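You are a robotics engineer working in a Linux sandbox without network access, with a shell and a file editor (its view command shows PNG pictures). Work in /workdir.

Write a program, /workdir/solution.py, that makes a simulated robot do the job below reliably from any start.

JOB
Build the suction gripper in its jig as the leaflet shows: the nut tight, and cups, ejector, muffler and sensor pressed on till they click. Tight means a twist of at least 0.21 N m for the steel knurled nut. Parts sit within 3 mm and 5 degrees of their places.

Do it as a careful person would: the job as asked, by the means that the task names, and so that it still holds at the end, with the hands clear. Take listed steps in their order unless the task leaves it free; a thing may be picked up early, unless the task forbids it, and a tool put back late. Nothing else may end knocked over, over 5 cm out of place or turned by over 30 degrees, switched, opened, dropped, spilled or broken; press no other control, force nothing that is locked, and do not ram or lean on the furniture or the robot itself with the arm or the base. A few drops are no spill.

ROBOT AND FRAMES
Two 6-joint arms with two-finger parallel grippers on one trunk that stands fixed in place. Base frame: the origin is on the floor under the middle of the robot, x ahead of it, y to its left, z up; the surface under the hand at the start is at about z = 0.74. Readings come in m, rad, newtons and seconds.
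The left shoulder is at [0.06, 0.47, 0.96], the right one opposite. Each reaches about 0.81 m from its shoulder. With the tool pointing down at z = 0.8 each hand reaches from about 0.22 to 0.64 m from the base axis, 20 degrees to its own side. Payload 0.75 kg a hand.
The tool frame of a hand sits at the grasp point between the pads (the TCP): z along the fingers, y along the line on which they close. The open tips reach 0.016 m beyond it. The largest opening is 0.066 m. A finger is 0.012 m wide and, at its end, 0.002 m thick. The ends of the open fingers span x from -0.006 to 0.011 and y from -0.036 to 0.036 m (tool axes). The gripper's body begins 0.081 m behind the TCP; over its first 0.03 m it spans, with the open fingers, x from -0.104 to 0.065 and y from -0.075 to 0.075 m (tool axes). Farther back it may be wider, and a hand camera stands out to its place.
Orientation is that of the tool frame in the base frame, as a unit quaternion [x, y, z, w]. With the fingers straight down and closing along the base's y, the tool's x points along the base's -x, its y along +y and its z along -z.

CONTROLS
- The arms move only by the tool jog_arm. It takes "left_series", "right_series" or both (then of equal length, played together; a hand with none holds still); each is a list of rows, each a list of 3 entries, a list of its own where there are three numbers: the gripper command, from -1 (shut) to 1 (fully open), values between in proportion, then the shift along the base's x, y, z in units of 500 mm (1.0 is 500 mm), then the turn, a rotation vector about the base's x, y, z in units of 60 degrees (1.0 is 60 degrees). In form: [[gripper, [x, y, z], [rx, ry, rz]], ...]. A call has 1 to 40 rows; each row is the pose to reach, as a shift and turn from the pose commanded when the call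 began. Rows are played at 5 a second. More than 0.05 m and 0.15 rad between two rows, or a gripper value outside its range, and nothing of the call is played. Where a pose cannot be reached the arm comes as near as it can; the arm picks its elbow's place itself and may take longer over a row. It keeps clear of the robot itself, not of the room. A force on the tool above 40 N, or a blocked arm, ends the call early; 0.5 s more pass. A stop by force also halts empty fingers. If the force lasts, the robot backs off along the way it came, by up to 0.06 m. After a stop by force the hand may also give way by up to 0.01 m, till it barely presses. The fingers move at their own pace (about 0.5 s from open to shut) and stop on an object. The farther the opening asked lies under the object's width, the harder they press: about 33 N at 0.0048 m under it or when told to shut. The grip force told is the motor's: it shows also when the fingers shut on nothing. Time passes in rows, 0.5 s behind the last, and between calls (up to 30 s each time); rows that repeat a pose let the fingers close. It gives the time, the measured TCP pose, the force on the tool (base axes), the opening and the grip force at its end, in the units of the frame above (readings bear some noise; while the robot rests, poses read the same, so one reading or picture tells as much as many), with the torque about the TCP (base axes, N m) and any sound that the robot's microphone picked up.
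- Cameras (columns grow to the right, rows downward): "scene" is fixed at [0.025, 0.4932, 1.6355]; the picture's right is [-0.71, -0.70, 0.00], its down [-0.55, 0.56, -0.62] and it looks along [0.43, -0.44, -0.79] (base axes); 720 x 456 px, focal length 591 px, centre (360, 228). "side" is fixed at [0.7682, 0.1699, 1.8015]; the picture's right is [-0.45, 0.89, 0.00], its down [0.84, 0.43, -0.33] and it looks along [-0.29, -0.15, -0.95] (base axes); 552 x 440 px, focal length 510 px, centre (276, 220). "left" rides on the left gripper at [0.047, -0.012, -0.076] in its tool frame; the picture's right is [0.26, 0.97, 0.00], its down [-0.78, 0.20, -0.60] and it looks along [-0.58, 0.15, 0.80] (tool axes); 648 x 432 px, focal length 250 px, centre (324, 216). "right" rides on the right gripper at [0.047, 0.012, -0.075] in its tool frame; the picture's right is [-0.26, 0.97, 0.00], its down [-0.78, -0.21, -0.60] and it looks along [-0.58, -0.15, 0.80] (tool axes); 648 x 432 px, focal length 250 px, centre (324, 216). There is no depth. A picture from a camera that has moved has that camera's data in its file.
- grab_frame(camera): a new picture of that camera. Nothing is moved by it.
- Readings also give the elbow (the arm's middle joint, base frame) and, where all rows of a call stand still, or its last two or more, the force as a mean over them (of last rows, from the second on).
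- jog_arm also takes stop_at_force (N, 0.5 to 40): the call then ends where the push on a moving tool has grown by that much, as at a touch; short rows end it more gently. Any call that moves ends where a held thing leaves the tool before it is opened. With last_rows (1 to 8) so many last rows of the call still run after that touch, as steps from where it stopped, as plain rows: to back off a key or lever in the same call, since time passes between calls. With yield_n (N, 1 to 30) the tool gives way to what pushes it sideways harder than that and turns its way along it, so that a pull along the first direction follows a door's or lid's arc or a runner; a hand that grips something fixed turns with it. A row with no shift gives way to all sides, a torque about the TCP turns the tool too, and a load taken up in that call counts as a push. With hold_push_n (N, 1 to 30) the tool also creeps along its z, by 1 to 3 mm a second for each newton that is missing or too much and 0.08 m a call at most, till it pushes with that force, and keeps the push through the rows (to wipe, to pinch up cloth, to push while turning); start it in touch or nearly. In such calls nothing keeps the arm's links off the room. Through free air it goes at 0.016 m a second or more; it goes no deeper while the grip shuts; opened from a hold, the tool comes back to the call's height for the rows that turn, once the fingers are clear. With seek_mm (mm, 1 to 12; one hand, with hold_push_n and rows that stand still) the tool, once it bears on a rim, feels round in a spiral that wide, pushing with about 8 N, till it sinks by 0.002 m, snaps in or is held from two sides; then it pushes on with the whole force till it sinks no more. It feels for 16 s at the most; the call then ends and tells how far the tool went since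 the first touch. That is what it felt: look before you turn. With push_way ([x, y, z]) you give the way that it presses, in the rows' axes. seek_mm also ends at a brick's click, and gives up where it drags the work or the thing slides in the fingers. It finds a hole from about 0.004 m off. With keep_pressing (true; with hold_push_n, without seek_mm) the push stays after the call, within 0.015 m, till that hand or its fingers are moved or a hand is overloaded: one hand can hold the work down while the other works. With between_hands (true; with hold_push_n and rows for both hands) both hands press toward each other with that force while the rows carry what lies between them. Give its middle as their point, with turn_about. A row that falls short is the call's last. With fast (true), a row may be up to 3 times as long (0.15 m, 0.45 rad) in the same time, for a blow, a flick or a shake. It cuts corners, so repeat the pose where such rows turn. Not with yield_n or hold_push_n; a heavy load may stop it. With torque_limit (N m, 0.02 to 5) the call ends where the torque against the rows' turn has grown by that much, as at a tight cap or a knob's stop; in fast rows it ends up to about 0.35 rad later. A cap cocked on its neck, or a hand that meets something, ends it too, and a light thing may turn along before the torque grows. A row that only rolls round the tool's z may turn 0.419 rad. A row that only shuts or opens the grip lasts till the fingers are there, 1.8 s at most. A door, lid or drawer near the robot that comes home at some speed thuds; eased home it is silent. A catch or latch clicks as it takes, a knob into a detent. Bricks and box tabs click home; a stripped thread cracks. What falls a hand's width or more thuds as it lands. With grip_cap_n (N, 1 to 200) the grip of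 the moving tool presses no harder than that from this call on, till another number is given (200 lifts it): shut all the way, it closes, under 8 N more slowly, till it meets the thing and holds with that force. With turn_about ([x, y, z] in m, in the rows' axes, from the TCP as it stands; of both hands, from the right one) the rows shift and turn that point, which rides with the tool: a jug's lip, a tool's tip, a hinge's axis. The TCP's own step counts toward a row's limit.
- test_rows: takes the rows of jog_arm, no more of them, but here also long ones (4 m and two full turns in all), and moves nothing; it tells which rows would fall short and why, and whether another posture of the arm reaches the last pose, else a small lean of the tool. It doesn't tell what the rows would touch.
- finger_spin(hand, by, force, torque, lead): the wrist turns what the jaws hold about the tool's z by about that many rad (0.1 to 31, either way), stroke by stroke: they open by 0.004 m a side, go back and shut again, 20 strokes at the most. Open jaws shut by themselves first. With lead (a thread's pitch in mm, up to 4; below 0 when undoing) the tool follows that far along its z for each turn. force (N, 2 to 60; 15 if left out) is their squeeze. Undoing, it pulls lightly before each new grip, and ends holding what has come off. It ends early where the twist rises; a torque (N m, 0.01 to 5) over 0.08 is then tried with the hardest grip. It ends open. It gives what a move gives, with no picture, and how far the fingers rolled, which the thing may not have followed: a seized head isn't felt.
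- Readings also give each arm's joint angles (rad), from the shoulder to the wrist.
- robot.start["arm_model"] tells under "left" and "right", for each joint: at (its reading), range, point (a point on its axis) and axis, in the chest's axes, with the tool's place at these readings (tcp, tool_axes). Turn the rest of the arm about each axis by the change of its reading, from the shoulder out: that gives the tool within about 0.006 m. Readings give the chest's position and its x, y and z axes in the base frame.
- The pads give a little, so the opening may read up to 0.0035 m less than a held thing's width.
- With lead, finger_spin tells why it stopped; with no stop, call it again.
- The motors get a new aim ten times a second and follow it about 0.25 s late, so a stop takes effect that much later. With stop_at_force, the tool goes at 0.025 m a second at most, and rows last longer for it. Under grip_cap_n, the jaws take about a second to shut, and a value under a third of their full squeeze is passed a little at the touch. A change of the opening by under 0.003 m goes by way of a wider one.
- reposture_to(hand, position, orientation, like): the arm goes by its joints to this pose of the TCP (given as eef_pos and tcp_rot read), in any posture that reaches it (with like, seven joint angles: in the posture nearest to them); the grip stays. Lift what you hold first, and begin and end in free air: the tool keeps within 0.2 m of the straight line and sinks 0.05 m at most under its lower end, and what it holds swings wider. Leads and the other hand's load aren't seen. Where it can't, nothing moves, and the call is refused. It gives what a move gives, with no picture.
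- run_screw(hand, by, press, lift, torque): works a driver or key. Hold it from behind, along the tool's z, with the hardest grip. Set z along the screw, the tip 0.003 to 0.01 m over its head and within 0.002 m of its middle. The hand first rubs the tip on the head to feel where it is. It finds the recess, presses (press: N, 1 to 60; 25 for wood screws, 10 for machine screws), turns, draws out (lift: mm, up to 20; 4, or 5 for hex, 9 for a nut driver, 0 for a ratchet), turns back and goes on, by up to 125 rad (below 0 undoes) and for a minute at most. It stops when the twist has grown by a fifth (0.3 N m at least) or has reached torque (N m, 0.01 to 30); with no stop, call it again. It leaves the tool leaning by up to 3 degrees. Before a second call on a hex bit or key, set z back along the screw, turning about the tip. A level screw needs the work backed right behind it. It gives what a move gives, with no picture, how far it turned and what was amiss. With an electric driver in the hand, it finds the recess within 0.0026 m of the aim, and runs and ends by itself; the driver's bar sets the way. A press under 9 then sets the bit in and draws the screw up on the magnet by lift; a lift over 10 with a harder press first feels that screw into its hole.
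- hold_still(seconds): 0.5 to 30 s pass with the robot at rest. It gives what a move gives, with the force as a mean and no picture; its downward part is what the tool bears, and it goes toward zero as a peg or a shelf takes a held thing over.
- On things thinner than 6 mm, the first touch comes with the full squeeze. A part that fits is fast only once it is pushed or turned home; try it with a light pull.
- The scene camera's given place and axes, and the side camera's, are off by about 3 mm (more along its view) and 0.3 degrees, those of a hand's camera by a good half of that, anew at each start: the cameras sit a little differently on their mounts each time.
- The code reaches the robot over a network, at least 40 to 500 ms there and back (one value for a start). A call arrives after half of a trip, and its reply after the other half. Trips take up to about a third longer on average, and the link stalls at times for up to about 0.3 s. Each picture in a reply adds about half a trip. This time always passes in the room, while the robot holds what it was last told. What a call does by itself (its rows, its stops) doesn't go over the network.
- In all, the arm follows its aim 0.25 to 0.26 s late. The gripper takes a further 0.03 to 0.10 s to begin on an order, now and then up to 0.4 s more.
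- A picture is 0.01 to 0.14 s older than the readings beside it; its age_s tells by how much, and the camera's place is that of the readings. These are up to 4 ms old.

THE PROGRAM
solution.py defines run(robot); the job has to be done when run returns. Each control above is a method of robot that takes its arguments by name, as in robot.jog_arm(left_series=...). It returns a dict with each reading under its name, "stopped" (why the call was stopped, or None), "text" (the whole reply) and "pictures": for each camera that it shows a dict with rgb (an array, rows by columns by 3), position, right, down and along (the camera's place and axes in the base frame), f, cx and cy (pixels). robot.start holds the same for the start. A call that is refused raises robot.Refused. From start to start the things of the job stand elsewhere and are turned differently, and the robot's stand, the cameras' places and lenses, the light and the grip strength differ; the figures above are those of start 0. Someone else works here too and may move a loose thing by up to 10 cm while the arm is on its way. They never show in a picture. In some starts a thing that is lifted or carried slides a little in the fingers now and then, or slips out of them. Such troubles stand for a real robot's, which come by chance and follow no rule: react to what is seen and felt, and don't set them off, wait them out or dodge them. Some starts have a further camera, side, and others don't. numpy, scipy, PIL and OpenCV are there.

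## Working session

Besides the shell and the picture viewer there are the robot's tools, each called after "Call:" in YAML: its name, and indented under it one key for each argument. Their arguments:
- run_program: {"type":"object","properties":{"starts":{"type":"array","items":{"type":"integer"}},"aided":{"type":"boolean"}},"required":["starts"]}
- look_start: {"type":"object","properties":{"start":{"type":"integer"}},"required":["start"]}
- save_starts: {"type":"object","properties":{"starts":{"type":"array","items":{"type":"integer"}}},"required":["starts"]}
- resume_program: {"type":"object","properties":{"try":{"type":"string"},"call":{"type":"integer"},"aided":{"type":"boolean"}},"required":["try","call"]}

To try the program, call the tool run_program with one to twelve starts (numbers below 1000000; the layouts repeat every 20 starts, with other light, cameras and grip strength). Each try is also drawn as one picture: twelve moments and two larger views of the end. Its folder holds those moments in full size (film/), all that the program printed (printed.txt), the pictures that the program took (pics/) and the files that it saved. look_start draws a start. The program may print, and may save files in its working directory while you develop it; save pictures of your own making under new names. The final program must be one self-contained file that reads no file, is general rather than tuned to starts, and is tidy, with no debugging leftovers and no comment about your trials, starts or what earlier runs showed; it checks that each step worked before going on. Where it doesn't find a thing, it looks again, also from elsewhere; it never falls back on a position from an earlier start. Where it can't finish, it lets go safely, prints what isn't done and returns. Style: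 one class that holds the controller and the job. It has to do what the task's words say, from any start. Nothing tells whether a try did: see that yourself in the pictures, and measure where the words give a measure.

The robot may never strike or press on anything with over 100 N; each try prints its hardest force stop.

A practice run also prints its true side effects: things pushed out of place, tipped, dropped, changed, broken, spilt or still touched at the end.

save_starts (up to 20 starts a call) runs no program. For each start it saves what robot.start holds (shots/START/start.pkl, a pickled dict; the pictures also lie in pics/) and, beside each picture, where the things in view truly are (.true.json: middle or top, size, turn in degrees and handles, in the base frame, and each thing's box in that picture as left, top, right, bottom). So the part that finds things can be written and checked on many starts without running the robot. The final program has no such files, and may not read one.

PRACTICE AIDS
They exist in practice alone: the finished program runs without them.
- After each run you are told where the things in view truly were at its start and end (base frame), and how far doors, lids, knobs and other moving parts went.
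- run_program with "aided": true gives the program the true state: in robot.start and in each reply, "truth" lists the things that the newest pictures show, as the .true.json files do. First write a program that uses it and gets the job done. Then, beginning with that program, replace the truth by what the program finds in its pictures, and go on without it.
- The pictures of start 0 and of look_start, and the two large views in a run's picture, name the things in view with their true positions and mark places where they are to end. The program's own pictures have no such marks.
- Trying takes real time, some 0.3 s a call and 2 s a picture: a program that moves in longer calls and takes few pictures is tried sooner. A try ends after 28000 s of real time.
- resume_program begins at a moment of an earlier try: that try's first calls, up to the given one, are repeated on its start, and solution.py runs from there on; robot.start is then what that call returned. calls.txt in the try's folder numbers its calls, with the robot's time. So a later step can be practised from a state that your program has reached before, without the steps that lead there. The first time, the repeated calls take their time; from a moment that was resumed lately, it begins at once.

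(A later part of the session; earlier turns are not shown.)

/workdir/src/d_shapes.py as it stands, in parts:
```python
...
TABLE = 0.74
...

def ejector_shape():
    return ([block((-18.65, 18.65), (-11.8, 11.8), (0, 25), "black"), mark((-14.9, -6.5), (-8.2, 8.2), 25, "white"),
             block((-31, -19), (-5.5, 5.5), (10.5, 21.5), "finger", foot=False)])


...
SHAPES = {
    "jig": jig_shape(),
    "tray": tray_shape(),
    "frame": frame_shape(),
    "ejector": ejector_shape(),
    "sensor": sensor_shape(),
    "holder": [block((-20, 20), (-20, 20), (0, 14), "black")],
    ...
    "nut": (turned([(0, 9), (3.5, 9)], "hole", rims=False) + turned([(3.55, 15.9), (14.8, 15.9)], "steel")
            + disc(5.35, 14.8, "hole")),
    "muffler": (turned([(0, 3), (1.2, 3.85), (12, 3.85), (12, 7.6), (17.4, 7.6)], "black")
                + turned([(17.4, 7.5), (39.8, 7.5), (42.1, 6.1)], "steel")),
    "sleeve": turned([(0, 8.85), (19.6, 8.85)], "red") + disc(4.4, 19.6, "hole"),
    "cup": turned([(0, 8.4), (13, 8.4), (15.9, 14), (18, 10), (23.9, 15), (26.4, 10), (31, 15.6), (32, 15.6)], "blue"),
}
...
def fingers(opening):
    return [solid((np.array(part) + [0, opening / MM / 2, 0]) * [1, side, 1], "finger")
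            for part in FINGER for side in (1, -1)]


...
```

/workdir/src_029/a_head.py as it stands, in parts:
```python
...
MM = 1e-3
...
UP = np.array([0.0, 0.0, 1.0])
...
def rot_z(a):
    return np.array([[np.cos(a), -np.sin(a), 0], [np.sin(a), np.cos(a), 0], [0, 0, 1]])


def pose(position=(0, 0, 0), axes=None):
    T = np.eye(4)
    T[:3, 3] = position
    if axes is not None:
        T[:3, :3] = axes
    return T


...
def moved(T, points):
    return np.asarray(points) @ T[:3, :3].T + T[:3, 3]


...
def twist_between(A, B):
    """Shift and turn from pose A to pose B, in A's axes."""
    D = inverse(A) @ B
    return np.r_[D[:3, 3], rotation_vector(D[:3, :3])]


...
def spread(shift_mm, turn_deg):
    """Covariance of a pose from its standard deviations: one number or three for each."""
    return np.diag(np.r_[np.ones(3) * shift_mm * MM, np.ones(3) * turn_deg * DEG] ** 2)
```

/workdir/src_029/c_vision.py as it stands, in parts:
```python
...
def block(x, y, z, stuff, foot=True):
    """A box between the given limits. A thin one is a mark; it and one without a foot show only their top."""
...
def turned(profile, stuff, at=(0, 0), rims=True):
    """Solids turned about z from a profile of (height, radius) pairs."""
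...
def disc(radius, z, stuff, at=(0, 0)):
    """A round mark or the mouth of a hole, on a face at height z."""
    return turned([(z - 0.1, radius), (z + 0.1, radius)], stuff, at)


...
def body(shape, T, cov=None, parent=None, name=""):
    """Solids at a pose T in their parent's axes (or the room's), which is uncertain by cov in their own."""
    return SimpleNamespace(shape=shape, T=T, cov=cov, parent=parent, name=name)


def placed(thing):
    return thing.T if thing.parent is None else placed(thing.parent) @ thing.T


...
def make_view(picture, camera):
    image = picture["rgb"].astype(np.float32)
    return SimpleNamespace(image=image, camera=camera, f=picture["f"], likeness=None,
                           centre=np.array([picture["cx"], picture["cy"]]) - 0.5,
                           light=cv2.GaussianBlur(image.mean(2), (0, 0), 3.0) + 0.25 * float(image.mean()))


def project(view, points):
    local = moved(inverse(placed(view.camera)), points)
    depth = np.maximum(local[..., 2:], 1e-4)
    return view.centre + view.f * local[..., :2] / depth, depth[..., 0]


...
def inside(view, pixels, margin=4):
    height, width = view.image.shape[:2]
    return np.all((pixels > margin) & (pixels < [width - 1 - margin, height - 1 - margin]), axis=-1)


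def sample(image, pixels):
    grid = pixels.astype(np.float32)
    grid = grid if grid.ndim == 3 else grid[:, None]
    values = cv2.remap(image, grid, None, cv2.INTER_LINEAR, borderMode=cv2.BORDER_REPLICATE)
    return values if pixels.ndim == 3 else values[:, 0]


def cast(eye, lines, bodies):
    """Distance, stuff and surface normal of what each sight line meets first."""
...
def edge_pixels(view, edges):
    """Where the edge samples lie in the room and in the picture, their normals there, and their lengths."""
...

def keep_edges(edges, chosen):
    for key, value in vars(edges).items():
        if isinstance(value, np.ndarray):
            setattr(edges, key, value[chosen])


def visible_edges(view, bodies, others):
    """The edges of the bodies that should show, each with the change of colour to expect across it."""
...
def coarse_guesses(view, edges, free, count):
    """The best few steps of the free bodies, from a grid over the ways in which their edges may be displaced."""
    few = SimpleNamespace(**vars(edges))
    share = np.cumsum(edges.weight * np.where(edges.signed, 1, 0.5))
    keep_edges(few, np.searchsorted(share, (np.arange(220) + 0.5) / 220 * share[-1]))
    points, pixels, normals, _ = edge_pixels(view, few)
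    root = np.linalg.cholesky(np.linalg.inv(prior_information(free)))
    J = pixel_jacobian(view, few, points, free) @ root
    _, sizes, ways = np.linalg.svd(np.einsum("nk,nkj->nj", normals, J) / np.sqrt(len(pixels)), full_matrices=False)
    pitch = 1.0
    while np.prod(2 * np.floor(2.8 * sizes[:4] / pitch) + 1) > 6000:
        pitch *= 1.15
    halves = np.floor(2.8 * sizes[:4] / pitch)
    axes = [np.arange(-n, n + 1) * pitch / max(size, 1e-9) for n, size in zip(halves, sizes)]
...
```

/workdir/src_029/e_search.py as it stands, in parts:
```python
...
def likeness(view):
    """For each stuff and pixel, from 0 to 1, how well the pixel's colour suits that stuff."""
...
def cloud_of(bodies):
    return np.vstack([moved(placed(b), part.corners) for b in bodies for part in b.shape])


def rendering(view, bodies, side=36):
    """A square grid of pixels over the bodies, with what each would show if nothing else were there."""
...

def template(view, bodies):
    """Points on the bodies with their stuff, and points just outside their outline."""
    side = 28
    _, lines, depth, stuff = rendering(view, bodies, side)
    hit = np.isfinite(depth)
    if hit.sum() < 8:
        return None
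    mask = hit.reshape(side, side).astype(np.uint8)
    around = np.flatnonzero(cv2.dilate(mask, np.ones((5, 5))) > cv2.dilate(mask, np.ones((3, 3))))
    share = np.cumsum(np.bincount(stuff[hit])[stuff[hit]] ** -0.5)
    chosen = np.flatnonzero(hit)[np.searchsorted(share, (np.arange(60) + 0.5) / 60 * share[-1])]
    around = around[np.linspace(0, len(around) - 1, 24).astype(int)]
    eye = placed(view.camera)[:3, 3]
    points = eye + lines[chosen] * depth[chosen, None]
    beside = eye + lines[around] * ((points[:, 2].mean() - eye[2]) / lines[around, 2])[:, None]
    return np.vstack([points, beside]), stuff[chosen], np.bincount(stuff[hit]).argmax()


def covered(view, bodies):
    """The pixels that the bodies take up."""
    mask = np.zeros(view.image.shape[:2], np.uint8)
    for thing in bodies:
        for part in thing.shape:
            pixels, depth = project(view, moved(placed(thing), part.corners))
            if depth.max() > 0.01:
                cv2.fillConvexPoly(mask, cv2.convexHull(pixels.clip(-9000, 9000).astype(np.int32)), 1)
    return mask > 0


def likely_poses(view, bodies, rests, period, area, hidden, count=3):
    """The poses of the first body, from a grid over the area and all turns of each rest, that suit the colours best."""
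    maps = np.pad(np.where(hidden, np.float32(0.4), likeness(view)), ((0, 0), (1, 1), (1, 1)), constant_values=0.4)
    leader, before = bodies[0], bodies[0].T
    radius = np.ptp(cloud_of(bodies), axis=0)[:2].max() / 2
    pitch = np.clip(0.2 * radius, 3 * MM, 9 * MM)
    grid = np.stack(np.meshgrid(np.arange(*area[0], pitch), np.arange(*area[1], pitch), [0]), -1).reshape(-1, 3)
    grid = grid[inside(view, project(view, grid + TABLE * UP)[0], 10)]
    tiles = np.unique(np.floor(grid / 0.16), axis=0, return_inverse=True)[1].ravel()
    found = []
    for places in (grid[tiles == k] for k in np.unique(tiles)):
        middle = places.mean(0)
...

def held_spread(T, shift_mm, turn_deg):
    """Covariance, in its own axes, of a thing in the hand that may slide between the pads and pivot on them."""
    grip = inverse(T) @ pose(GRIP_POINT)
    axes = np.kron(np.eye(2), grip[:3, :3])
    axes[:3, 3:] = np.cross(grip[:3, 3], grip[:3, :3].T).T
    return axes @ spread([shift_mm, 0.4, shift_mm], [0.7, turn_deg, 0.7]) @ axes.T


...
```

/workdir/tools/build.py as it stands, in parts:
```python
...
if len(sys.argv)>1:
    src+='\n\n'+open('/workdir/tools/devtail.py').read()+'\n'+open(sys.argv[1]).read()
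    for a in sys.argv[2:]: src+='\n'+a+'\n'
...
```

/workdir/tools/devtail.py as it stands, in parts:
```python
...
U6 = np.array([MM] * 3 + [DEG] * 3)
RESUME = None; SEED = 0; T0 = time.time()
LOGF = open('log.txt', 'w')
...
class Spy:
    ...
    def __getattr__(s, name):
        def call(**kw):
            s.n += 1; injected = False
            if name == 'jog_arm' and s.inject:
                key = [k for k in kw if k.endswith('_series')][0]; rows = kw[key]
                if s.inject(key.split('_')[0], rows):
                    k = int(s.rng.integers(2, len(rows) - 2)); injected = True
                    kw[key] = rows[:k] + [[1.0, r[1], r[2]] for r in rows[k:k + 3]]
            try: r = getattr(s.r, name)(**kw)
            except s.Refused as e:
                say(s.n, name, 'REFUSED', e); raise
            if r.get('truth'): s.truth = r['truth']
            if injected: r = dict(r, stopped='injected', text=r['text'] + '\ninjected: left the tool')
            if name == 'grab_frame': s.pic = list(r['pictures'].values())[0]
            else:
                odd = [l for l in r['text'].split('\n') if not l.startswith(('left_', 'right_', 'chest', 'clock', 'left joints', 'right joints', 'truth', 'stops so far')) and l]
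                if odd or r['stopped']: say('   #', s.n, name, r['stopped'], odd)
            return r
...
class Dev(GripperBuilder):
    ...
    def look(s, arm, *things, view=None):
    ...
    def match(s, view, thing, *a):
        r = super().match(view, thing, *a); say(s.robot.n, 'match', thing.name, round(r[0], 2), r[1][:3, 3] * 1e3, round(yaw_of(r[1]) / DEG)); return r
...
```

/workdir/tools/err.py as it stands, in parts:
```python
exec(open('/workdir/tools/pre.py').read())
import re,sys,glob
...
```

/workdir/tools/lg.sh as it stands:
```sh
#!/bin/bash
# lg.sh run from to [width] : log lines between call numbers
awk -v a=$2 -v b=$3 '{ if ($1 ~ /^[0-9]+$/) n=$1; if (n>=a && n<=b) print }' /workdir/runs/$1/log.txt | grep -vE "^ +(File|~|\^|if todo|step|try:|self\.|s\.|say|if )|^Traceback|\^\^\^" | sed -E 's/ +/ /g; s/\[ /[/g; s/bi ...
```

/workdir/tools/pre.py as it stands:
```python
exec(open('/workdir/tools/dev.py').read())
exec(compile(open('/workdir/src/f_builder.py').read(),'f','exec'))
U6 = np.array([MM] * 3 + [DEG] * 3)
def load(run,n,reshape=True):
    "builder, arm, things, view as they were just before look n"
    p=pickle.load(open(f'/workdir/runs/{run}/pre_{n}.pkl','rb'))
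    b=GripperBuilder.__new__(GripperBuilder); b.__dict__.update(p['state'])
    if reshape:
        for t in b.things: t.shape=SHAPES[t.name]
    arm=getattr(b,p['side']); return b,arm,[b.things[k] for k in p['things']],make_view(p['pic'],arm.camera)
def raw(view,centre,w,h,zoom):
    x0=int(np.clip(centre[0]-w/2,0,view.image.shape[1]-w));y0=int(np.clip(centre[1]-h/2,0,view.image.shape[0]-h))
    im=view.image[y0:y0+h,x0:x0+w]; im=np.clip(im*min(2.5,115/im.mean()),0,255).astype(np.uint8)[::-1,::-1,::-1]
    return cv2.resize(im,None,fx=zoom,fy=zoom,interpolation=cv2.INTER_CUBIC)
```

```bash
cd /workdir; for r in runs/030_*; do echo "== $r"; grep -E "note (dropped|trouble|insert|find_again|found)|to_mine|left the tool" $r/log.txt | grep -v injected | sed -E 's/ +/ /g; s/\[ /[/g; s/\.[0-9]+//g' | cut -c1-110 | head -16; done
```

```text
== runs/030_start0
to_mine [5 3 -0] 0
note dropped stem from [579 130 810] to [494 229 747. ] tilt 96 call 54
note dropped stem from [487 127 811] to [523 132 758. ] tilt 90 call 74
note dropped cup from [564 -66 861 ] to [458 -142 753. ] tilt 71 call 114
note dropped flange from [436 -62 834] to [414 -89 767. ] tilt 0 call 135
note dropped stem from [563 -63 811 ] to [564 -64 803. ] tilt 0 call 177
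note dropped stem from [454 -35 788] to [392 42 748. ] tilt 90 call 217
note dropped sleeve from [563 -64 865] to [513 -31 760. ] tilt 0 call 259
note dropped frame from [534 35 870] to [544 23 779. ] tilt 0 call 278
== runs/030_start1
to_mine [-4 33 -56] 0
note dropped stem from [551 -66 811] to [535 -113 751. ] tilt 105 call 78
note dropped cup from [461 -23 801] to [380 -3 756. ] tilt 0 call 119
note dropped stem from [576 125 809] to [528 185 748. ] tilt 90 call 142
note dropped sleeve from [429 65 799] to [456 203 749. ] tilt 90 call 161
note dropped stem from [510 169 804] to [544 245 779. ] tilt 0 call 181
note find_again stem call 208 NoneType: None true [420 -57 748. ] yaw -52 tilt 90 d [28 -37 -23. ]
note found [407 -38 740. ] lean 0 true [420 -57 748. ] yaw -52 tilt 90 d [12 -19 -23. ]
note find_again stem call 214 NoneType: None true [420 -57 748. ] yaw -52 tilt 90 d [12 -19 -23. ]
note found [702 -281 748] lean 0 true [535 -113 751. ] yaw 231 tilt 105 d [-167 167 -28]
note find_again stem call 220 NoneType: None true [535 -113 751. ] yaw 231 tilt 105 d [-176 175 -28. ]
note found [723 -175 748] lean 0 true [535 -113 751. ] yaw 231 tilt 105 d [-188 62 -28]
note find_again stem call 236 RuntimeError: no hand can bring the stem to its place true [535 -113 751. ] yaw 
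note found [722 -176 740] lean 0 true [535 -113 751. ] yaw 231 tilt 105 d [-186 63. -20]
note find_again stem call 246 RuntimeError: no hand can bring the stem to its place true [535 -113 751. ] yaw 
note found [724 -175 748] lean 0 true [535 -113 751. ] yaw 231 tilt 105 d [-188 62 -28]
== runs/030_start14
to_mine [4 4 -1] 0
note insert flange right True tries 3 end [-0 -0 0] lean 0 call 91
note insert stem right True tries 1 end [-1 -0 -0] lean 0 call 142
note insert stem right True tries 1 end [-1 0 0] lean 0 call 188
note insert stem left True tries 1 end [-1. 0. -0] lean 0 call 211
note insert stem left True tries 1 end [-0 -0. -1. ] lean 0 call 234
note insert frame right True tries 1 end [-0 0 -0] lean 0 call 261
note dropped cup from [378 4 772] to [389 34 756. ] tilt 0 call 283
note dropped ejector from [375 -0 779] to [379 -19 752. ] tilt 0 call 305
note dropped muffler from [517 -317 779] to [517 -317 779] tilt ? call 326
note dropped sleeve from [581 126 864] to [565 136 802. ] tilt 0 call 346
note dropped cup from [419 199 806] to [382 234 764. ] tilt 0 call 369
note dropped nut from [513 31 832] to [441 12. 747. ] tilt 0 call 408
note dropped sleeve from [391 28 770] to [424 104 750. ] tilt 0 call 427
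== runs/030_start15
to_mine [4 12 -20] 0
note dropped stem from [578 126 812 ] to [536 190 748. ] tilt 90 call 55
note dropped stem from [441 54 797] to [521 134 781. ] tilt 0 call 74
note dropped sleeve from [559 -64 863] to [399 -203 749. ] tilt 90 call 114
note dropped flange from [470 36 904] to [468 36 777. ] tilt 0 call 136
note dropped stem from [500 -61 811] to [507 -8 758. ] tilt 90 call 178
note dropped stem from [487 130 811] to [486 131 803. ] tilt 0 call 200
note dropped cup from [464 227 785] to [461 300 764. ] tilt 0 call 219
note dropped frame from [534 35 858] to [528 83 768. ] tilt 11 call 241
== runs/030_start16
to_mine [-2 8 5] 0
note dropped stem from [491 -40 813] to [316 -20 748. ] tilt 90 call 53
note dropped stem from [558 268 799] to [577 351 779. ] tilt 0 call 74
note dropped cup from [556 -53 864] to [491 -346 754. ] tilt 83 call 115
note dropped flange from [470 -35 903 ] to [289 -149 767. ] tilt 0 call 134
note dropped stem from [492 157 809] to [527 244 779. ] tilt 0 call 154
note dropped stem from [571 135 812] to [560 172 754. ] tilt 111 call 174
note dropped sleeve from [375 2 799] to [399 22 750. ] tilt 0 call 195
note dropped frame from [541 24 853] to [602 -33 761. ] tilt 8 call 216
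== runs/030_start17
to_mine [-4 35 -59] 0
note find_again flange call 52 RuntimeError: the flange slipped out of the fingers true [554 98 770. ] yaw 33 
note found [726 107 748] lean 0 true [562 97 770. ] yaw -6 tilt 119 d [-163 -9 -5]
note find_again flange call 85 RuntimeError: no hand can bring the flange to its place true [562 97 770. ] yaw
note found [739 119 740] lean 0 true [562 97 770. ] yaw -6 tilt 119 d [-177 -21 2]
note find_again flange call 117 RuntimeError: no hand can bring the flange to its place true [562 97 770. ] ya
note found [738 119 740] lean 0 true [562 97 770. ] yaw -6 tilt 119 d [-175 -21 2]
note find_again flange call 149 RuntimeError: no hand can bring the flange to its place true [562 97 770. ] ya
note found [742 284 739] lean 0 true [562 97 770. ] yaw -6 tilt 119 d [-180 -186 3]
note find_again flange call 184 NoneType: None true [562 97 770. ] yaw -6 tilt 119 d [-180 -186 3]
note found [711 98 747] lean 0 true [562 97 770. ] yaw -6 tilt 119 d [-148 -0 -4]
note find_again flange call 211 RuntimeError: no hand can bring the flange to its place true [562 97 770. ] ya
note found [739. 119 740] lean 0 true [562 97 770. ] yaw -6 tilt 119 d [-176 -21 2]
== runs/030_start18
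to_mine [4 1 -9 ] 0
note insert flange left True tries 1 end [0 0 -0. ] lean 0 call 94
note insert stem right True tries 1 end [-1. 0 1] lean 0 call 141
note insert stem right True tries 1 end [-1 0 1. ] lean 0 call 187
note insert stem left True tries 1 end [-1. -0 1] lean 0 call 210
note insert stem left True tries 1 end [-0 0 -0] lean 0 call 236
note insert frame right True tries 1 end [0 0 -0] lean 0 call 265
note dropped cup from [418 46 845] to [321 81 756. ] tilt 180 call 287
note dropped sleeve from [400 20 844] to [447 97 749. ] tilt 90 call 306
note dropped ejector from [378 0 780] to [394 -10 752. ] tilt 0 call 327
note dropped sleeve from [579 120 865] to [611 178 749. ] tilt 90 call 347
note dropped muffler from [484 -95 821] to [484 -95 821] tilt ? call 368
note dropped nut from [501 -11 851] to [487 -28 757. ] tilt 0 call 387
note dropped cup from [489 118 863 ] to [504 170 756. ] tilt 0 call 408
== runs/030_start2
to_mine [-4 29 -80] 0
note dropped stem from [357 62 798] to [377 130 747. ] tilt 96 call 58
note dropped stem from [486 113 810] to [532 81 758. ] tilt 90 call 80
note dropped flange from [471 37 902] to [469 39 777. ] tilt 0 call 104
note dropped cup from [545 -80 865] to [526 -220 754. ] tilt 83 call 144
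note dropped stem from [400 18 798] to [403 113 748. ] tilt 90 call 166
note dropped stem from [577 107 811] to [478 153 748. ] tilt 90 call 187
note dropped sleeve from [544 -81 862] to [480 -37 760. ] tilt 0 call 230
note dropped frame from [587 -190 799] to [580 -264 761. ] tilt 0 call 249
== runs/030_start3
to_mine [6 -9 27] 0
note insert flange left True tries 1 end [0 0. 1] lean 4 call 64
note insert stem right True tries 1 end [-0 -0 -0] lean 0 call 109
note insert stem right True tries 1 end [-1 0 1] lean 0 call 156
note insert stem left True tries 1 end [-0 0 0] lean 0 call 179
note insert stem left True tries 1 end [-0 0 -0] lean 0 call 202
note insert frame right True tries 1 end [0 -0 0] lean 0 call 230
note dropped cup from [415 105 772] to [444 153 756. ] tilt 180 call 255
note dropped muffler from [536 94 855] to [536 94 855] tilt ? call 295
note dropped cup from [571 134 854 ] to [549 175 755. ] tilt 56 call 322
note dropped sleeve from [487 163 836] to [481 216 758. ] tilt 0 call 341
note dropped sleeve from [446 120 818] to [468 198 758. ] tilt 0 call 360
note dropped nut from [498 -230 869] to [501 -227 747. ] tilt 0 call 380
note dropped sensor from [375 -4 779] to [375 -4 779] tilt ? call 399
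== runs/030_start5
to_mine [-4 34 -86] 0
note insert flange left True tries 1 end [0 0 0] lean 0 call 66
note insert stem right True tries 1 end [-1 0 0] lean 0 call 113
note insert stem right True tries 1 end [-0 0. 1] lean 0 call 158
note insert stem left True tries 1 end [-0 -0. -0] lean 0 call 181
note insert stem left True tries 1 end [-0 0 -0] lean 0 call 204
note insert frame right True tries 1 end [0 -0 -0] lean 0 call 231
note dropped cup from [379 3 770] to [386 17 756. ] tilt 0 call 252
note dropped nut from [477 -211 817] to [477 -212 747. ] tilt 0 call 272
note dropped sensor from [376 -2 794] to [376 -2 794] tilt ? call 292
note find_again muffler call 319 NoneType: None 
note found [575 -130 740. ] lean 0 
note find_again muffler call 356 NoneType: None 
note found [571 -130 740. ] lean 0 
note find_again muffler call 390 NoneType: None 
note found [571 -137 740. ] lean 0 
== runs/030_start7
to_mine [5 -15 19] 0
note insert flange left True tries 1 end [0 -0 -0. ] lean 0 call 65
note insert stem right True tries 1 end [-1 0 -0. ] lean 0 call 113
note insert stem right True tries 1 end [-0 0 1] lean 0 call 159
note insert stem left True tries 1 end [-1. 0 -0] lean 0 call 182
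note insert stem left True tries 1 end [-0 -0 -0] lean 0 call 205
note insert frame right True tries 1 end [-0 -0 0. ] lean 0 call 231
note dropped sleeve from [397 21 844] to [464 86 760. ] tilt 0 call 254
note dropped muffler from [570 -202 823 ] to [570 -202 823 ] tilt ? call 276
note dropped cup from [485 120 862] to [528 188 756. ] tilt 91 call 297
note dropped ejector from [403 -68 779 ] to [403 -129 752. ] tilt 0 call 318
note dropped cup from [408 51 814] to [446 121 756. ] tilt 0 call 341
note dropped sleeve from [486 117 863] to [275 296 749. ] tilt 90 call 360
note dropped nut from [465 -216 878] to [501 -205 748. ] tilt 180 call 379
== runs/030_start9
to_mine [13 0 5] 0
note insert flange left True tries 1 end [0 0 1] lean 3 call 67
note insert stem right True tries 1 end [-0 -0 1] lean 0 call 114
note insert stem right True tries 1 end [-0 0 0] lean 0 call 162
note insert stem left True tries 1 end [-0 0 -0] lean 0 call 188
note insert stem left True tries 1 end [-0 0. 0] lean 0 call 214
note insert frame right True tries 1 end [0 -0 -0] lean 0 call 244
note dropped cup from [427 99 774] to [452 191 756. ] tilt 0 call 266
note dropped ejector from [471 44 802] to [390 1 752. ] tilt 0 call 306
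note dropped cup from [494 127 867] to [364 200 756. ] tilt 180 call 325
note dropped muffler from [554 -192 793] to [554 -192 793] tilt ? call 349
note dropped sleeve from [412 43 817] to [456 109 750. ] tilt 0 call 369
note dropped sleeve from [497 126 863] to [456 162 750. ] tilt 0 call 388
note dropped nut from [479 -136 881] to [479 -142 747. ] tilt 0 call 409
```

```bash
cd /workdir && python3 - <<'EOF'
p='tools/devtail.py'; s=open(p).read()
s=s.replace("            s.n += 1; injected = False\n","            s.n += 1; injected = False\n            if time.time() - T0 > WALL: raise TimeoutError('wall')\n").replace("RESUME = None; SEED = 0;","RESUME = None; SEED = 0; WALL = 3600;")
open(p,'w').write(s)
EOF
cat > tools/drops.py <<'EOF'
exec(open('/workdir/tools/pre.py').read())
import glob
def drop_files(): return sorted(glob.glob('/workdir/runs/030_*/drop_*.pkl'),key=lambda f:(int(f.split('start')[1].split('/')[0]),int(f.split('_')[-1][:-4])))
def load_drop(f):
    r=pickle.load(open(f,'rb')); r['tag']=f.split('030_start')[1].replace('/drop_',':')[:-4]; vs=[]
    for t in r['things']: t.shape=SHAPES[t.name]
    for v in r['views']:
        hand=body(fingers(v['opening']),v['hand'],v['cov'],name='hand'); view=make_view(v['pic'],body([],v['camera'],parent=hand)); view.hand=hand; view.truth=v['truth']; vs.append(view)
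    r['vs']=vs; return r
EOF
cat > /tmp/m.py <<'EOF'
exec(open('/workdir/tools/drops.py').read())
fs=drop_files(); print(len(fs)); tiles=[]
for f in fs:
    r=load_drop(f)
    if r['name'] not in ('stem','nut','muffler','flange') : continue
    spot=r.get('spot',r['drop'][:3,3]); v=r['vs'][0]; c=project(v,spot)[0]
    im=raw(v,c,110,84,2).copy(); cv2.putText(im,r['tag']+' '+r['name'],(2,12),0,0.45,(0,255,255),1); tiles.append(im)
tiles=tiles[:42]; tiles+= [tiles[0]*0]*(-len(tiles)%7)
cv2.imwrite('v/a.png',np.vstack([np.hstack(tiles[k:k+7]) for k in range(0,len(tiles),7)]))
EOF
python3 /tmp/m.py; tools/lg.sh 030_start5 305 330 150 | head -40
```

```text
80
305 look right hand [0. -0.01 0.02 -0. -0.03 0.] sup 0.91
 holder ok [0.81] v1.0 moved [-0.18 0.08 0.02 -0. 0.01 0.1] at [622.6 -360.86 740.15] 
 muffler ok [0.88] v0.9 moved [-0.63 0.01 0.03 -0.01 0.01 -0.] at [621.97 -360.88 742.18] 
306 glide right by [0. 0. 25.] miss [-0.35 -1.03 -4.3] qerr [0. 8. -1. -9. -2. 7.] F [12.9, 2.4, -2.7]
307 glide right by [0. 0. 90.] miss [-0.75 0.17 -0.99] qerr [-0. 0. 2. 4. 1. -2.] F [0.7, 0.6, -7.8]
309 glide right by [-0.62 0.51 -81.72] miss [-1.32 -0.24 2.6] qerr [1. -8. 4. 5. 4. -7.] F [-2.6, -4.2, -0.3]
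309 travel right tcp [373.2 -5.73 812.77] q [0.98 0.64 1.54 -0.05 0.5 0.21] miss [-1.32 -0.24 2.6] t 643.2
310 look right anch hand [-1.18 0.04 -1.99 0.02 0.04 0.01] sup 0.87
 muffler ok [0.88] v1.0 moved [-0.37 0.12 0.1 0.15 0.41 0.] at [374.79 -5.26 774.26] 
311 glide right by [4.93 5.16 -29.27] miss [2.74 5.01 14.33] qerr [3. -22. -4. -8. -2. 10.] F [0.5, 1.5, 7.2]
312 bear muffler 0 [6.7 1.7 19.4] -> [14.3 1.2 17.1 0.3 -3.9 -0.] F [-3.7, -6.2, 20.3] 
314 jaws 27.0 -> 26.6 force 0.0
315 glide right by [-8.94 -9.37 48.29] miss [-0.31 -0.52 -4.07] qerr [1. 7. 1. -9. -3. 11.] F [1.6, 1.4, -3.4]
316 look right anch hand [0.25 0.11 -0.07 0.01 0.09 -0.03] sup 0.88
 muffler NOT SEEN [0.15] v1.0 moved [0. 0. 0. 0. 0. 0.] at [389.28 10.92 740.] 
route left muffler 1.3 final tilt [26. 26.] heading [-60. -34.99] to [540.94 68.04 805.] cpu 0.5
317 travel right tcp [364.02 -432.85 949.25] q [0.09 0.02 1.92 0.04 1.18 0.04] miss [0.02 -0.45 -1.75] t 661.8
318 travel left tcp [380.09 26.31 855.31] q [-0.93 0.52 1.59 -0.06 0.55 0.11] miss [-0.14 -0.29 0.59] t 666.7
319 look left anch hand [0.29 -0.89 0.47 -0.03 0.05 -0.09] sup 0.87
 muffler NOT SEEN [0.09] v1.0 moved [0. 0. 0. 0. 0. 0.] at [389.28 10.92 740.] 
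note find_again muffler call 319 NoneType: None 
320 travel left tcp [349.91 87.81 944.99] q [-0.93 0.31 1.56 -0.03 1.04 -0.] miss [-0.49 -0.94 -0.89] t 670.2
321 look left anch hand [0.03 0.45 -0.26 0.15 0. 0.03] sup 0.88
321 match muffler 0.43 [369.5 -1.58 739.99] 0
322 travel left tcp [342.76 79.46 945.83] q [-0.95 0.32 1.53 -0.02 1.06 -0.01] miss [-0.28 0.7 -0.05] t 673.3
323 look left anch hand [-0.04 0.19 -0.01 0.04 0.01 0.02] sup 0.87
323 match muffler 0.42 [368.96 -2.34 739.99] 0
324 travel left tcp [476.86 89.07 947.55] q [-0.73 0.57 1.11 -0.03 1.22 0.] miss [-0.61 -0.28 1.66] t 677.5
325 look left anch hand [-0.94 -0.49 -1.26 0.15 -0.03 -0.01] sup 0.81
325 match muffler 0.49 [575.76 -130.89 740.] 0
326 travel left tcp [361.01 262.04 946.03] q [-0.64 -0.09 2.08 -0.01 0.91 -0.04] miss [1.47 -0.51 0.14] t 682.9
327 look left anch hand [0.78 0.36 1.05 -0.16 -0.08 -0.08] sup 0.85
327 match muffler 0.42 [693.21 -139.51 748.] 0
328 travel left tcp [363.77 432.53 950.73] q [-0.14 -0.22 2.18 -0.04 1.16 -0.16] miss [-0.23 0.13 -0.27] t 688.1
329 travel right tcp [364.14 -262.63 947.73] q [0.53 0.03 1.93 0.08 0.95 -0.17] miss [-0.79 0.36 -0.89] t 691.6
330 look right anch hand [-0.79 0.03 0.01 -0.08 -0.01 0.1] sup 0.86
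330 match muffler 0.45 [456.96 -215.28 748.] 0
```

View /workdir/v/a.png

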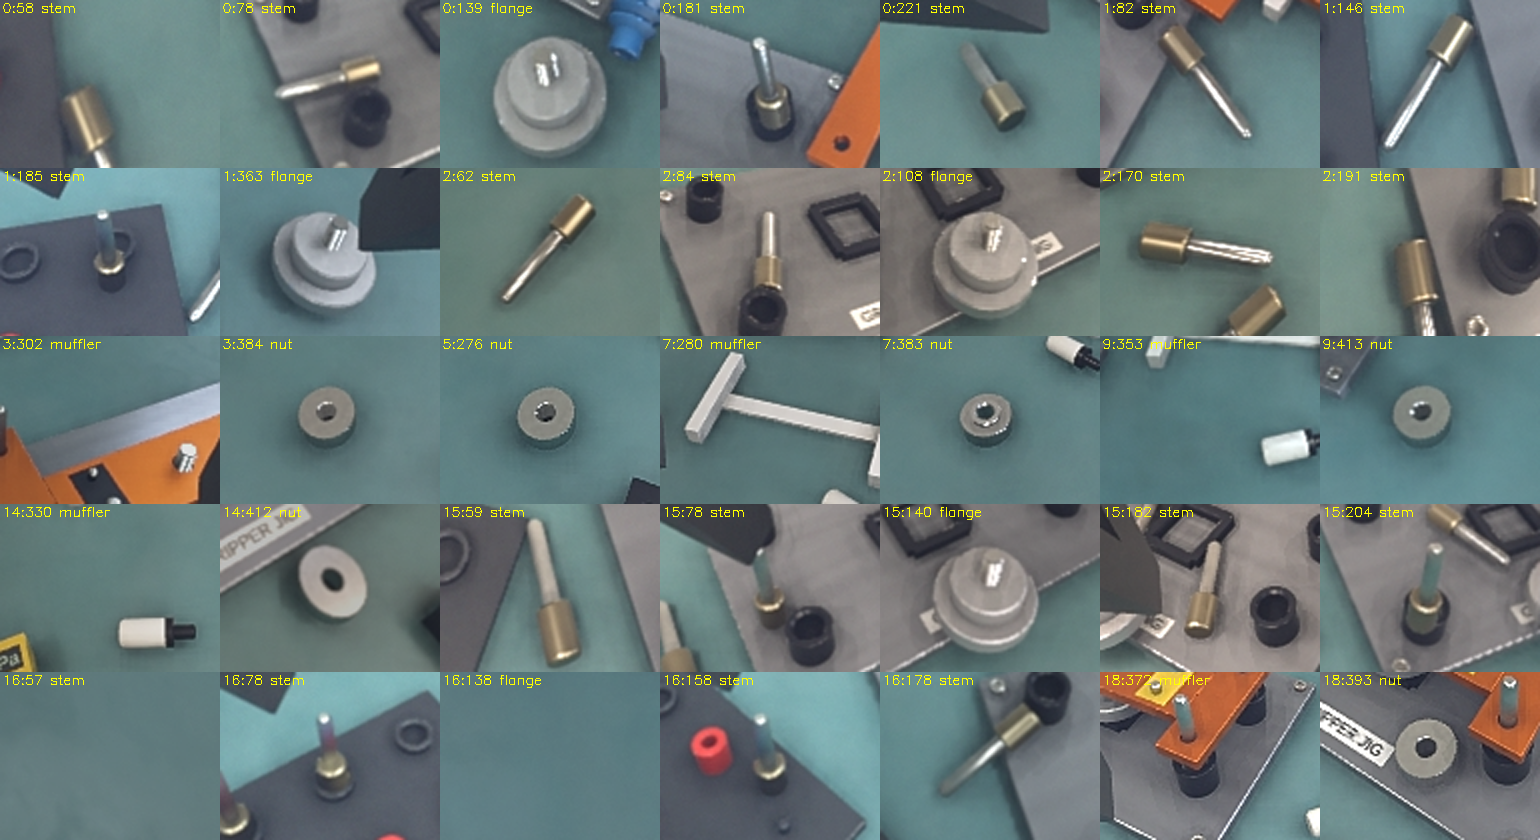

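```bash
cd /workdir && grep -h "route.*muffler" runs/029_*/log.txt | cut -c1-110; grep -hE "^[0-9]+ bear [a-z]+ 0 " runs/029_*/log.txt runs/030_start{3,7,9,14,18}/log.txt | sed -E 's/.*-> *\[ *//; s/\].*//' | awk '{print $3}' | sort -n | tr '\n' ' '
cat > /tmp/m.py <<'EOF'
exec(open('/workdir/tools/drops.py').read())
tiles=[]
for f in drop_files():
    r=load_drop(f)
    if r['tag'] not in ('7:383','18:393','14:412','3:259','18:291','7:301','3:326','16:119','0:118','14:330','14:350','16:220','15:245','0:282','14:309','2:253'): continue
    spot=r.get('spot',r['drop'][:3,3])
    for v in r['vs'][1:]:
        c=project(v,spot)[0]; w=(190,150,1) if r['name'] in('frame','muffler') else (76,60,2.5)
        if r['name']=='frame': w=(380,300,0.5)
        im=raw(v,c,*w).copy(); cv2.putText(im,r['tag']+' '+r['name']+' %s'%r.get('true',{}).get('tilt'),(2,12),0,0.45,(0,255,255),1); tiles.append(im)
tiles+= [tiles[0]*0]*(-len(tiles)%8)
cv2.imwrite('v/a.png',np.vstack([np.hstack(tiles[k:k+8]) for k in range(0,len(tiles),8)]))
EOF
python3 /tmp/m.py
```

```text
route right muffler 5.9 relay tilt [17.99 18.  ] heading [ 5.39 60.  ] to [380.  -0. 740.] cpu 0.9
route left muffler 1.3 final tilt [25.99 25.97] heading [-59.68 -40.76] to [549.4   86.59 805.06] cpu 0.5
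route right muffler 5.7 relay tilt [17.99 18.  ] heading [11.63 60.  ] to [380.  -0. 740.] cpu 0.9
route left muffler 1.2 final tilt [26.   25.97] heading [-60.03 -44.09] to [551.87  77.09 805.02] cpu 0.5
route right muffler 6.8 relay tilt [26. 26.] heading [ 4.75 60.  ] to [380.  -0. 740.] cpu 1.0
route left muffler 1.4 final tilt [29.99 29.97] heading [-60.25 -46.09] to [546.8   85.35 805.11] cpu 0.5
route right muffler 5.9 relay tilt [13.99 14.  ] heading [15.23 60.  ] to [380.  -0. 740.] cpu 1.0
route left muffler 1.5 final tilt [30.   29.91] heading [-59.95 -45.92] to [546.9   77.85 805.21] cpu 0.6
route right muffler 5.7 relay tilt [17.98 18.  ] heading [-0.77 60.  ] to [380.  -0. 740.] cpu 1.0
route left muffler 1.3 final tilt [25.99 25.96] heading [-60.1  -46.41] to [545.95  78.03 805.09] cpu 0.5
route right muffler 5.7 relay tilt [13.99 14.  ] heading [11.13 60.  ] to [380.  -0. 740.] cpu 0.9
route left muffler 1.3 final tilt [30.   29.94] heading [-60.07 -47.91] to [547.47  85.48 805.2 ] cpu 0.4
-1.5 -1.3 -1.3 -1.2 -1.2 -1.1 -1.1 -0.8 -0.8 -0.8 -0.6 -0.6 -0.5 -0.5 -0.5 -0.5 -0.4 -0.4 -0.4 -0.3 -0.2 -0.2 -0.1 -0.1 -0. -0. 0. 0. 0. 0. 0. 0. 0.1 0.1 0.1 0.1 0.1 0.1 0.1 0.1 0.1 0.2 0.2 0.2 0.3 0.3 0.3 0.3 0.4 0.4 0.4 0.4 0.4 0.4 0.4 0.4 0.4 0.5 0.5 0.5 0.6 0.6 0.6 1.1 1.1 1.1 1.2 1.3 1.4 1.5 3.1 
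```

View /workdir/v/a.png

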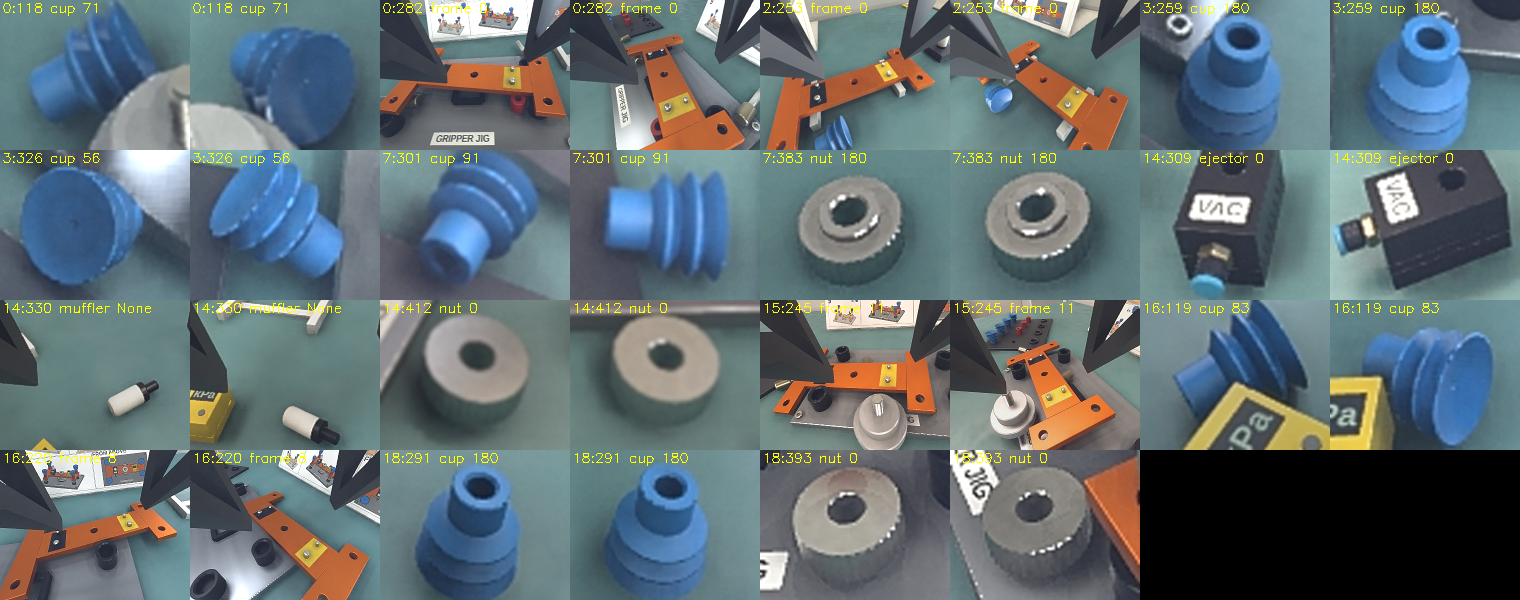

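```bash
cd /workdir && cat > /tmp/m.py <<'EOF'
exec(open('/workdir/tools/drops.py').read())
def tones(view):
    logs = np.log(cv2.GaussianBlur(view.image, (0, 0), 0.7) + 6)
    t = np.dstack([logs[..., 1] - logs[..., 0], logs[..., 2] - logs[..., 1], logs.mean(2)])
    on_mat = (np.abs(t[..., 0] - 0.22) < 0.11) & (np.abs(t[..., 1]) < 0.07)
    t[..., 2] -= np.median(t[..., 2][on_mat]); return t
def stat(view,thing,solids,others):
    b=body(solids,placed(thing)); px,lines,depth,stuff=rendering(view,[b],20)
    ok=np.isfinite(depth)&(depth<cast(placed(view.camera)[:3,3],lines,others)[0]+3e-4)&inside(view,px)
    if ok.sum()<20: return None
    return sample(tones(view),px[ok])
import re
for name,sel in (('stem',slice(0,3)),('stem',slice(3,9)),('muffler',slice(3,9))):
    A=[]
    for run in ('029_start4','029_start6','029_start8','029_start10','029_start11'):
        L=open(f'runs/{run}/log.txt').read().split('\n'); ns=[]
        for k,l in enumerate(L):
            if re.match(r'\d+ look',l): n=int(l.split()[0])
            if l.strip().startswith(name+' ok'): ns.append(n)
        for n in ns[::3]:
            b,arm,things,view=load(run,n); b.look(arm,*things,view=view); t=things[-1]
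            s=stat(view,t,t.shape[sel],b.things+[arm.hand])
            if s is not None: A.append(s[np.linspace(0,len(s)-1,20).astype(int)])
    A=np.vstack(A); print(name,sel,len(A),np.percentile(A,[10,50,90],axis=0).T.round(2).tolist())
A=[];B=[]
for f in drop_files():
    r=load_drop(f)
    if r['name']!='stem' or 'true' not in r or r['true']['tilt']<80: continue
    for v in r['vs']:
        c=project(v,r['spot'])[0].astype(int); t=tones(v)[max(0,c[1]-40):c[1]+40,max(0,c[0]-40):c[0]+40].reshape(-1,3); t=t[(t[:,1]<-0.15)&(t[:,0]>-0.35)]
        if len(t)>30: A.append(t[np.linspace(0,len(t)-1,20).astype(int)])
A=np.vstack(A); print('lying',len(A),np.percentile(A,[10,50,90],axis=0).T.round(2).tolist())
EOF
python3 /tmp/m.py
```

```text
stem slice(0, 3, None) 1420 [[-0.06, 0.02, 0.17], [-0.11, 0.02, 0.18], [-0.94, -0.62, -0.26]]
stem slice(3, 9, None) 1420 [[-0.06, 0.04, 0.22], [-0.04, 0.01, 0.12], [-0.67, -0.36, -0.05]]
muffler slice(3, 9, None) 500 [[-0.03, 0.02, 0.06], [-0.07, -0.04, 0.03], [-0.51, 0.1, 0.55]]
lying 720 [[-0.13, -0.1, -0.03], [-0.22, -0.18, -0.15], [-0.26, -0.03, 0.28]]
```

```bash
cd /workdir && python3 - <<'EOF'
def rep(a,b):
    global s
    assert s.count(a)==1,(s.count(a),a); s=s.replace(a,b)
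p='src/d_shapes.py'; s=open(p).read()
rep('''def ejector_shape():''','''def stand_shape():
    return [block((-35, 35), y, (0, 14), "white") for y in ((-65, -55), (55, 65))] + [block((-6, 6), (-55, 55), (0, 3), "white")]


def ejector_shape():''')
rep('''    "ejector": ejector_shape(),
''','''    "stand": stand_shape(),
    "ejector": ejector_shape(),
''')
rep('''            + disc(5.35, 14.8, "hole")),''','''            + disc(5.35, 14.8, "hole") + disc(9, 0.05, "steel") + disc(5.35, 0, "hole")),''')
rep('''"red") + disc(4.4, 19.6, "hole"),''','''"red") + disc(4.4, 19.6, "hole") + disc(4.4, 0, "hole"),''')
rep('''    "cup": turned([(0, 8.4), (13, 8.4), (15.9, 14), (18, 10), (23.9, 15), (26.4, 10), (31, 15.6), (32, 15.6)], "blue"),''',
'''    "cup": (turned([(0, 8.4), (13, 8.4), (15.9, 14), (18, 10), (23.9, 15), (26.4, 10), (31, 15.6), (32, 15.6)], "blue")
            + disc(4.2, 0, "hole")),''')
s+='''

def relief(bodies):
    """A function that gives the height of the highest thing, or of the table, at some points."""
    heights = np.full((800, 500), TABLE, np.float32)

    def cells(points):
        return ((points[..., :2] + [0, 0.8]) / (2 * MM)).round().clip(0, [499, 799]).astype(np.int32)

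    for corners in sorted((moved(placed(b), part.corners) for b in bodies for part in b.shape), key=lambda c: c[:, 2].max()):
        cv2.fillConvexPoly(heights, cv2.convexHull(cells(corners)), corners[:, 2].max())
    return lambda points: heights[cells(points)[..., 1], cells(points)[..., 0]]


def resting_height(shape, axes, places, floor):
    """How high the foot of some solids, turned to these axes, lies when they rest on a floor at each of some places."""
    corners = np.vstack([part.corners for part in shape] + [np.zeros(3)]) @ axes.T
    low = corners[corners[:, 2] < corners[:, 2].min() + 12 * MM]
    low = low[np.argsort(low[:, 2])][::len(low) // 50 + 1]
    return (floor(np.asarray(places)[..., None, :] + low) - low[:, 2]).max(-1)
'''
open(p,'w').write(s)

p='src/e_search.py'; s=open(p).read()
a=s.index('def template(view'); b=s.index('def held_spread')
s=s[:a]+'''def template(view, bodies):
    """Points on the bodies with their stuff, points just outside their outline, and points on their edges with the
    directions across these."""
    side = 28
    _, lines, depth, stuff = rendering(view, bodies, side)
    hit, edges = np.isfinite(depth), visible_edges(view, bodies, [])
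    if hit.sum() < 8 or edges.weight.sum() < 3:
        return None
    mask = hit.reshape(side, side).astype(np.uint8)
    around = np.flatnonzero(cv2.dilate(mask, np.ones((5, 5))) > cv2.dilate(mask, np.ones((3, 3))))
    around = around[evenly(np.ones(len(around)), 24)]
    chosen = np.flatnonzero(hit)[evenly(np.bincount(stuff[hit])[stuff[hit]] ** -0.5, 60)]
    eye = placed(view.camera)[:3, 3]
    within = eye + lines[chosen] * depth[chosen, None]
    keep_edges(edges, evenly(edges.weight * np.where(edges.outer, 1, 0.3), 40))
    on_edges, _, normals, _ = edge_pixels(view, edges)
    return SimpleNamespace(
        within=within, stuff=stuff[chosen], main=np.bincount(stuff[hit]).argmax(), edges=on_edges,
        beside=eye + lines[around] * ((within[:, 2].mean() - eye[2]) / lines[around, 2])[:, None],
        directions=(np.arctan2(normals[:, 1], normals[:, 0]) * 8 / np.pi).round().astype(int) % 8)


def covered(view, bodies, largest=np.inf):
    """The pixels that the bodies' solids take up, those over a radius left out."""
    mask = np.zeros(view.image.shape[:2], np.uint8)
    for thing in bodies:
        for part in thing.shape:
            pixels, depth = project(view, moved(placed(thing), part.corners))
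            if depth.max() > 0.01 and part.radius < largest:
                cv2.fillConvexPoly(mask, cv2.convexHull(pixels.clip(-9000, 9000).astype(np.int32)), 1)
    return mask > 0


def edge_maps(view, hidden, reach):
    """For eight directions and each pixel, from 0 to 1, how plainly an edge across that direction passes near."""
    smooth = cv2.GaussianBlur(view.image, (0, 0), 0.8)
    across, down = (cv2.Sobel(smooth, cv2.CV_32F, 1 - k, k, scale=0.125) for k in (0, 1))
    whole = np.sqrt(np.sum(across ** 2 + down ** 2, axis=2)) + 1e-6
    hidden, maps = cv2.dilate(hidden.astype(np.uint8), np.ones((3, 3))) > 0, []
    for angle in np.arange(8) * np.pi / 8:
        slope = np.linalg.norm(across * np.cos(angle) + down * np.sin(angle), axis=2)
        plain = np.where(hidden, 0.3, np.tanh(slope / view.light / 0.08) * (slope / whole) ** 12)
        maps.append(cv2.dilate(plain.astype(np.float32), np.ones((2 * reach + 1,) * 2)))
    return np.array(maps)


def likely_poses(view, bodies, rests, period, area, hidden, floor, count):
    """The poses of the first body that suit a picture's colours and edges best, for each way that it may rest on a
    floor, from a grid over an area and all turns."""
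    leader, before = bodies[0], bodies[0].T
    leader.T = np.eye(4)
    cloud = cloud_of(bodies)
    radius, middle = np.ptp(cloud, axis=0).max() / 2, (cloud.min(0) + cloud.max(0)) / 2
    pitch = np.clip(0.17 * radius, 2.5 * MM, 9 * MM)
    colours, edges = (np.pad(maps, ((0, 0), (1, 1), (1, 1)), constant_values=0.4) for maps in (
        np.where(hidden, np.float32(0.4), likeness(view)), edge_maps(view, hidden, int(0.7 * pitch / MM) + 1)))

    def read(maps, layers, points, shifts):
        pixels = (project(view, points + shifts[:, None])[0] + 1.5).clip(0, np.array(maps.shape[:0:-1]) - 1).astype(int)
        return maps[layers, pixels[..., 1], pixels[..., 0]].mean(1)

    grid = np.stack(np.meshgrid(np.arange(*area[0], pitch), np.arange(*area[1], pitch), [0]), -1).reshape(-1, 3)
    grid = grid[inside(view, project(view, grid + TABLE * UP)[0], 10)]
    tiles, poses = np.unique(np.floor((grid - [area[0][0], area[1][0], 0]) / 0.16), axis=0, return_inverse=True)[1].ravel(), []
    for rest in rests:
        turn, found = period if abs(rest[2, 2]) > 0.9 else 2 * np.pi, []
        for yaw in np.linspace(0, turn, max(1, int(turn * radius / pitch / 1.7)), endpoint=False):
            axes = rot_z(yaw) @ rest
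            for places in (grid[tiles == k] - axes @ middle * [1, 1, 0] for k in np.unique(tiles)):
                places[:, 2] = resting_height(leader.shape, axes, places, floor)
                leader.T = pose(np.median(places, axis=0), axes)
                shifts, model = places - leader.T[:3, 3], template(view, bodies)
                if model is None:
                    continue
                merit = (read(colours, model.stuff, model.within, shifts) * read(edges, model.directions, model.edges, shifts)
                         * (1 - 0.5 * read(colours, model.main, model.beside, shifts)))
                for _ in range(count):
                    found.append((merit.max(), pose(places[merit.argmax()], axes)))
                    merit[np.linalg.norm(places - places[merit.argmax()], axis=1) < radius] = 0
        kept = []
        for merit, T in sorted(found, key=lambda entry: -entry[0]):
            steps = [twist_between(T, other) for _, other in kept]
            if len(kept) < count and all(np.linalg.norm(s[:3]) + radius * np.linalg.norm(s[3:]) > 0.8 * radius for s in steps):
                kept.append((merit, T))
        poses += kept
    leader.T = before
    return sorted(poses, key=lambda entry: -entry[0])


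def resting_spread(T, period, shift_mm, turn_deg, sink_mm=0.15, lean_deg=0.15):
    """Covariance, in its own axes, of a thing that may slide and turn on a level face. A round one keeps its axes."""
    axes = np.kron(np.eye(2), T[:3, :3])
    axes[:, 5] *= bool(period)
    return axes.T @ spread([shift_mm, shift_mm, sink_mm], [lean_deg, lean_deg, turn_deg]) @ axes + spread(0.01, 0.1)


'''+s[b:]
open(p,'w').write(s)
p='src/c_vision.py'; s=open(p).read()
rep('''    share = np.cumsum(edges.weight * np.where(edges.signed, 1, 0.5))
    keep_edges(few, np.searchsorted(share, (np.arange(220) + 0.5) / 220 * share[-1]))
''','''    keep_edges(few, evenly(edges.weight * np.where(edges.signed, 1, 0.5), 220))
''')
rep('''def keep_edges(edges, chosen):''','''def evenly(weights, count):
    """So many indices, each drawn in proportion to its weight."""
    return np.searchsorted(np.cumsum(weights), (np.arange(count) + 0.5) / count * np.sum(weights))


def keep_edges(edges, chosen):''')
open(p,'w').write(s)
EOF
grep -n "resting_spread" src/*.py tools/devtail.py
```

```text
src/e_search.py:148:def resting_spread(T, period, shift_mm, turn_deg, sink_mm=0.15, lean_deg=0.15):
src/f_builder.py:453:            thing.T, thing.cov = T, resting_spread(T, 5, 5 if period else 0.1)
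src/f_builder.py:483:        copy = body(part.shape, placed(part), resting_spread(placed(part), 4, 0.1))
src/f_builder.py:490:        thing.cov = resting_spread(T, doubt_mm, doubt_mm if LOOKS_ALIKE.get(thing.name, 1) else 0.1)
src/f_builder.py:564:        part.cov = resting_spread(placed(part), 1.2, 3 if part.period == FULL_TURN else 0.1)
src/f_builder.py:587:        self.let_go(arm, None, T, resting_spread(T, 2, 2 if part.period == FULL_TURN else 0.1))
```

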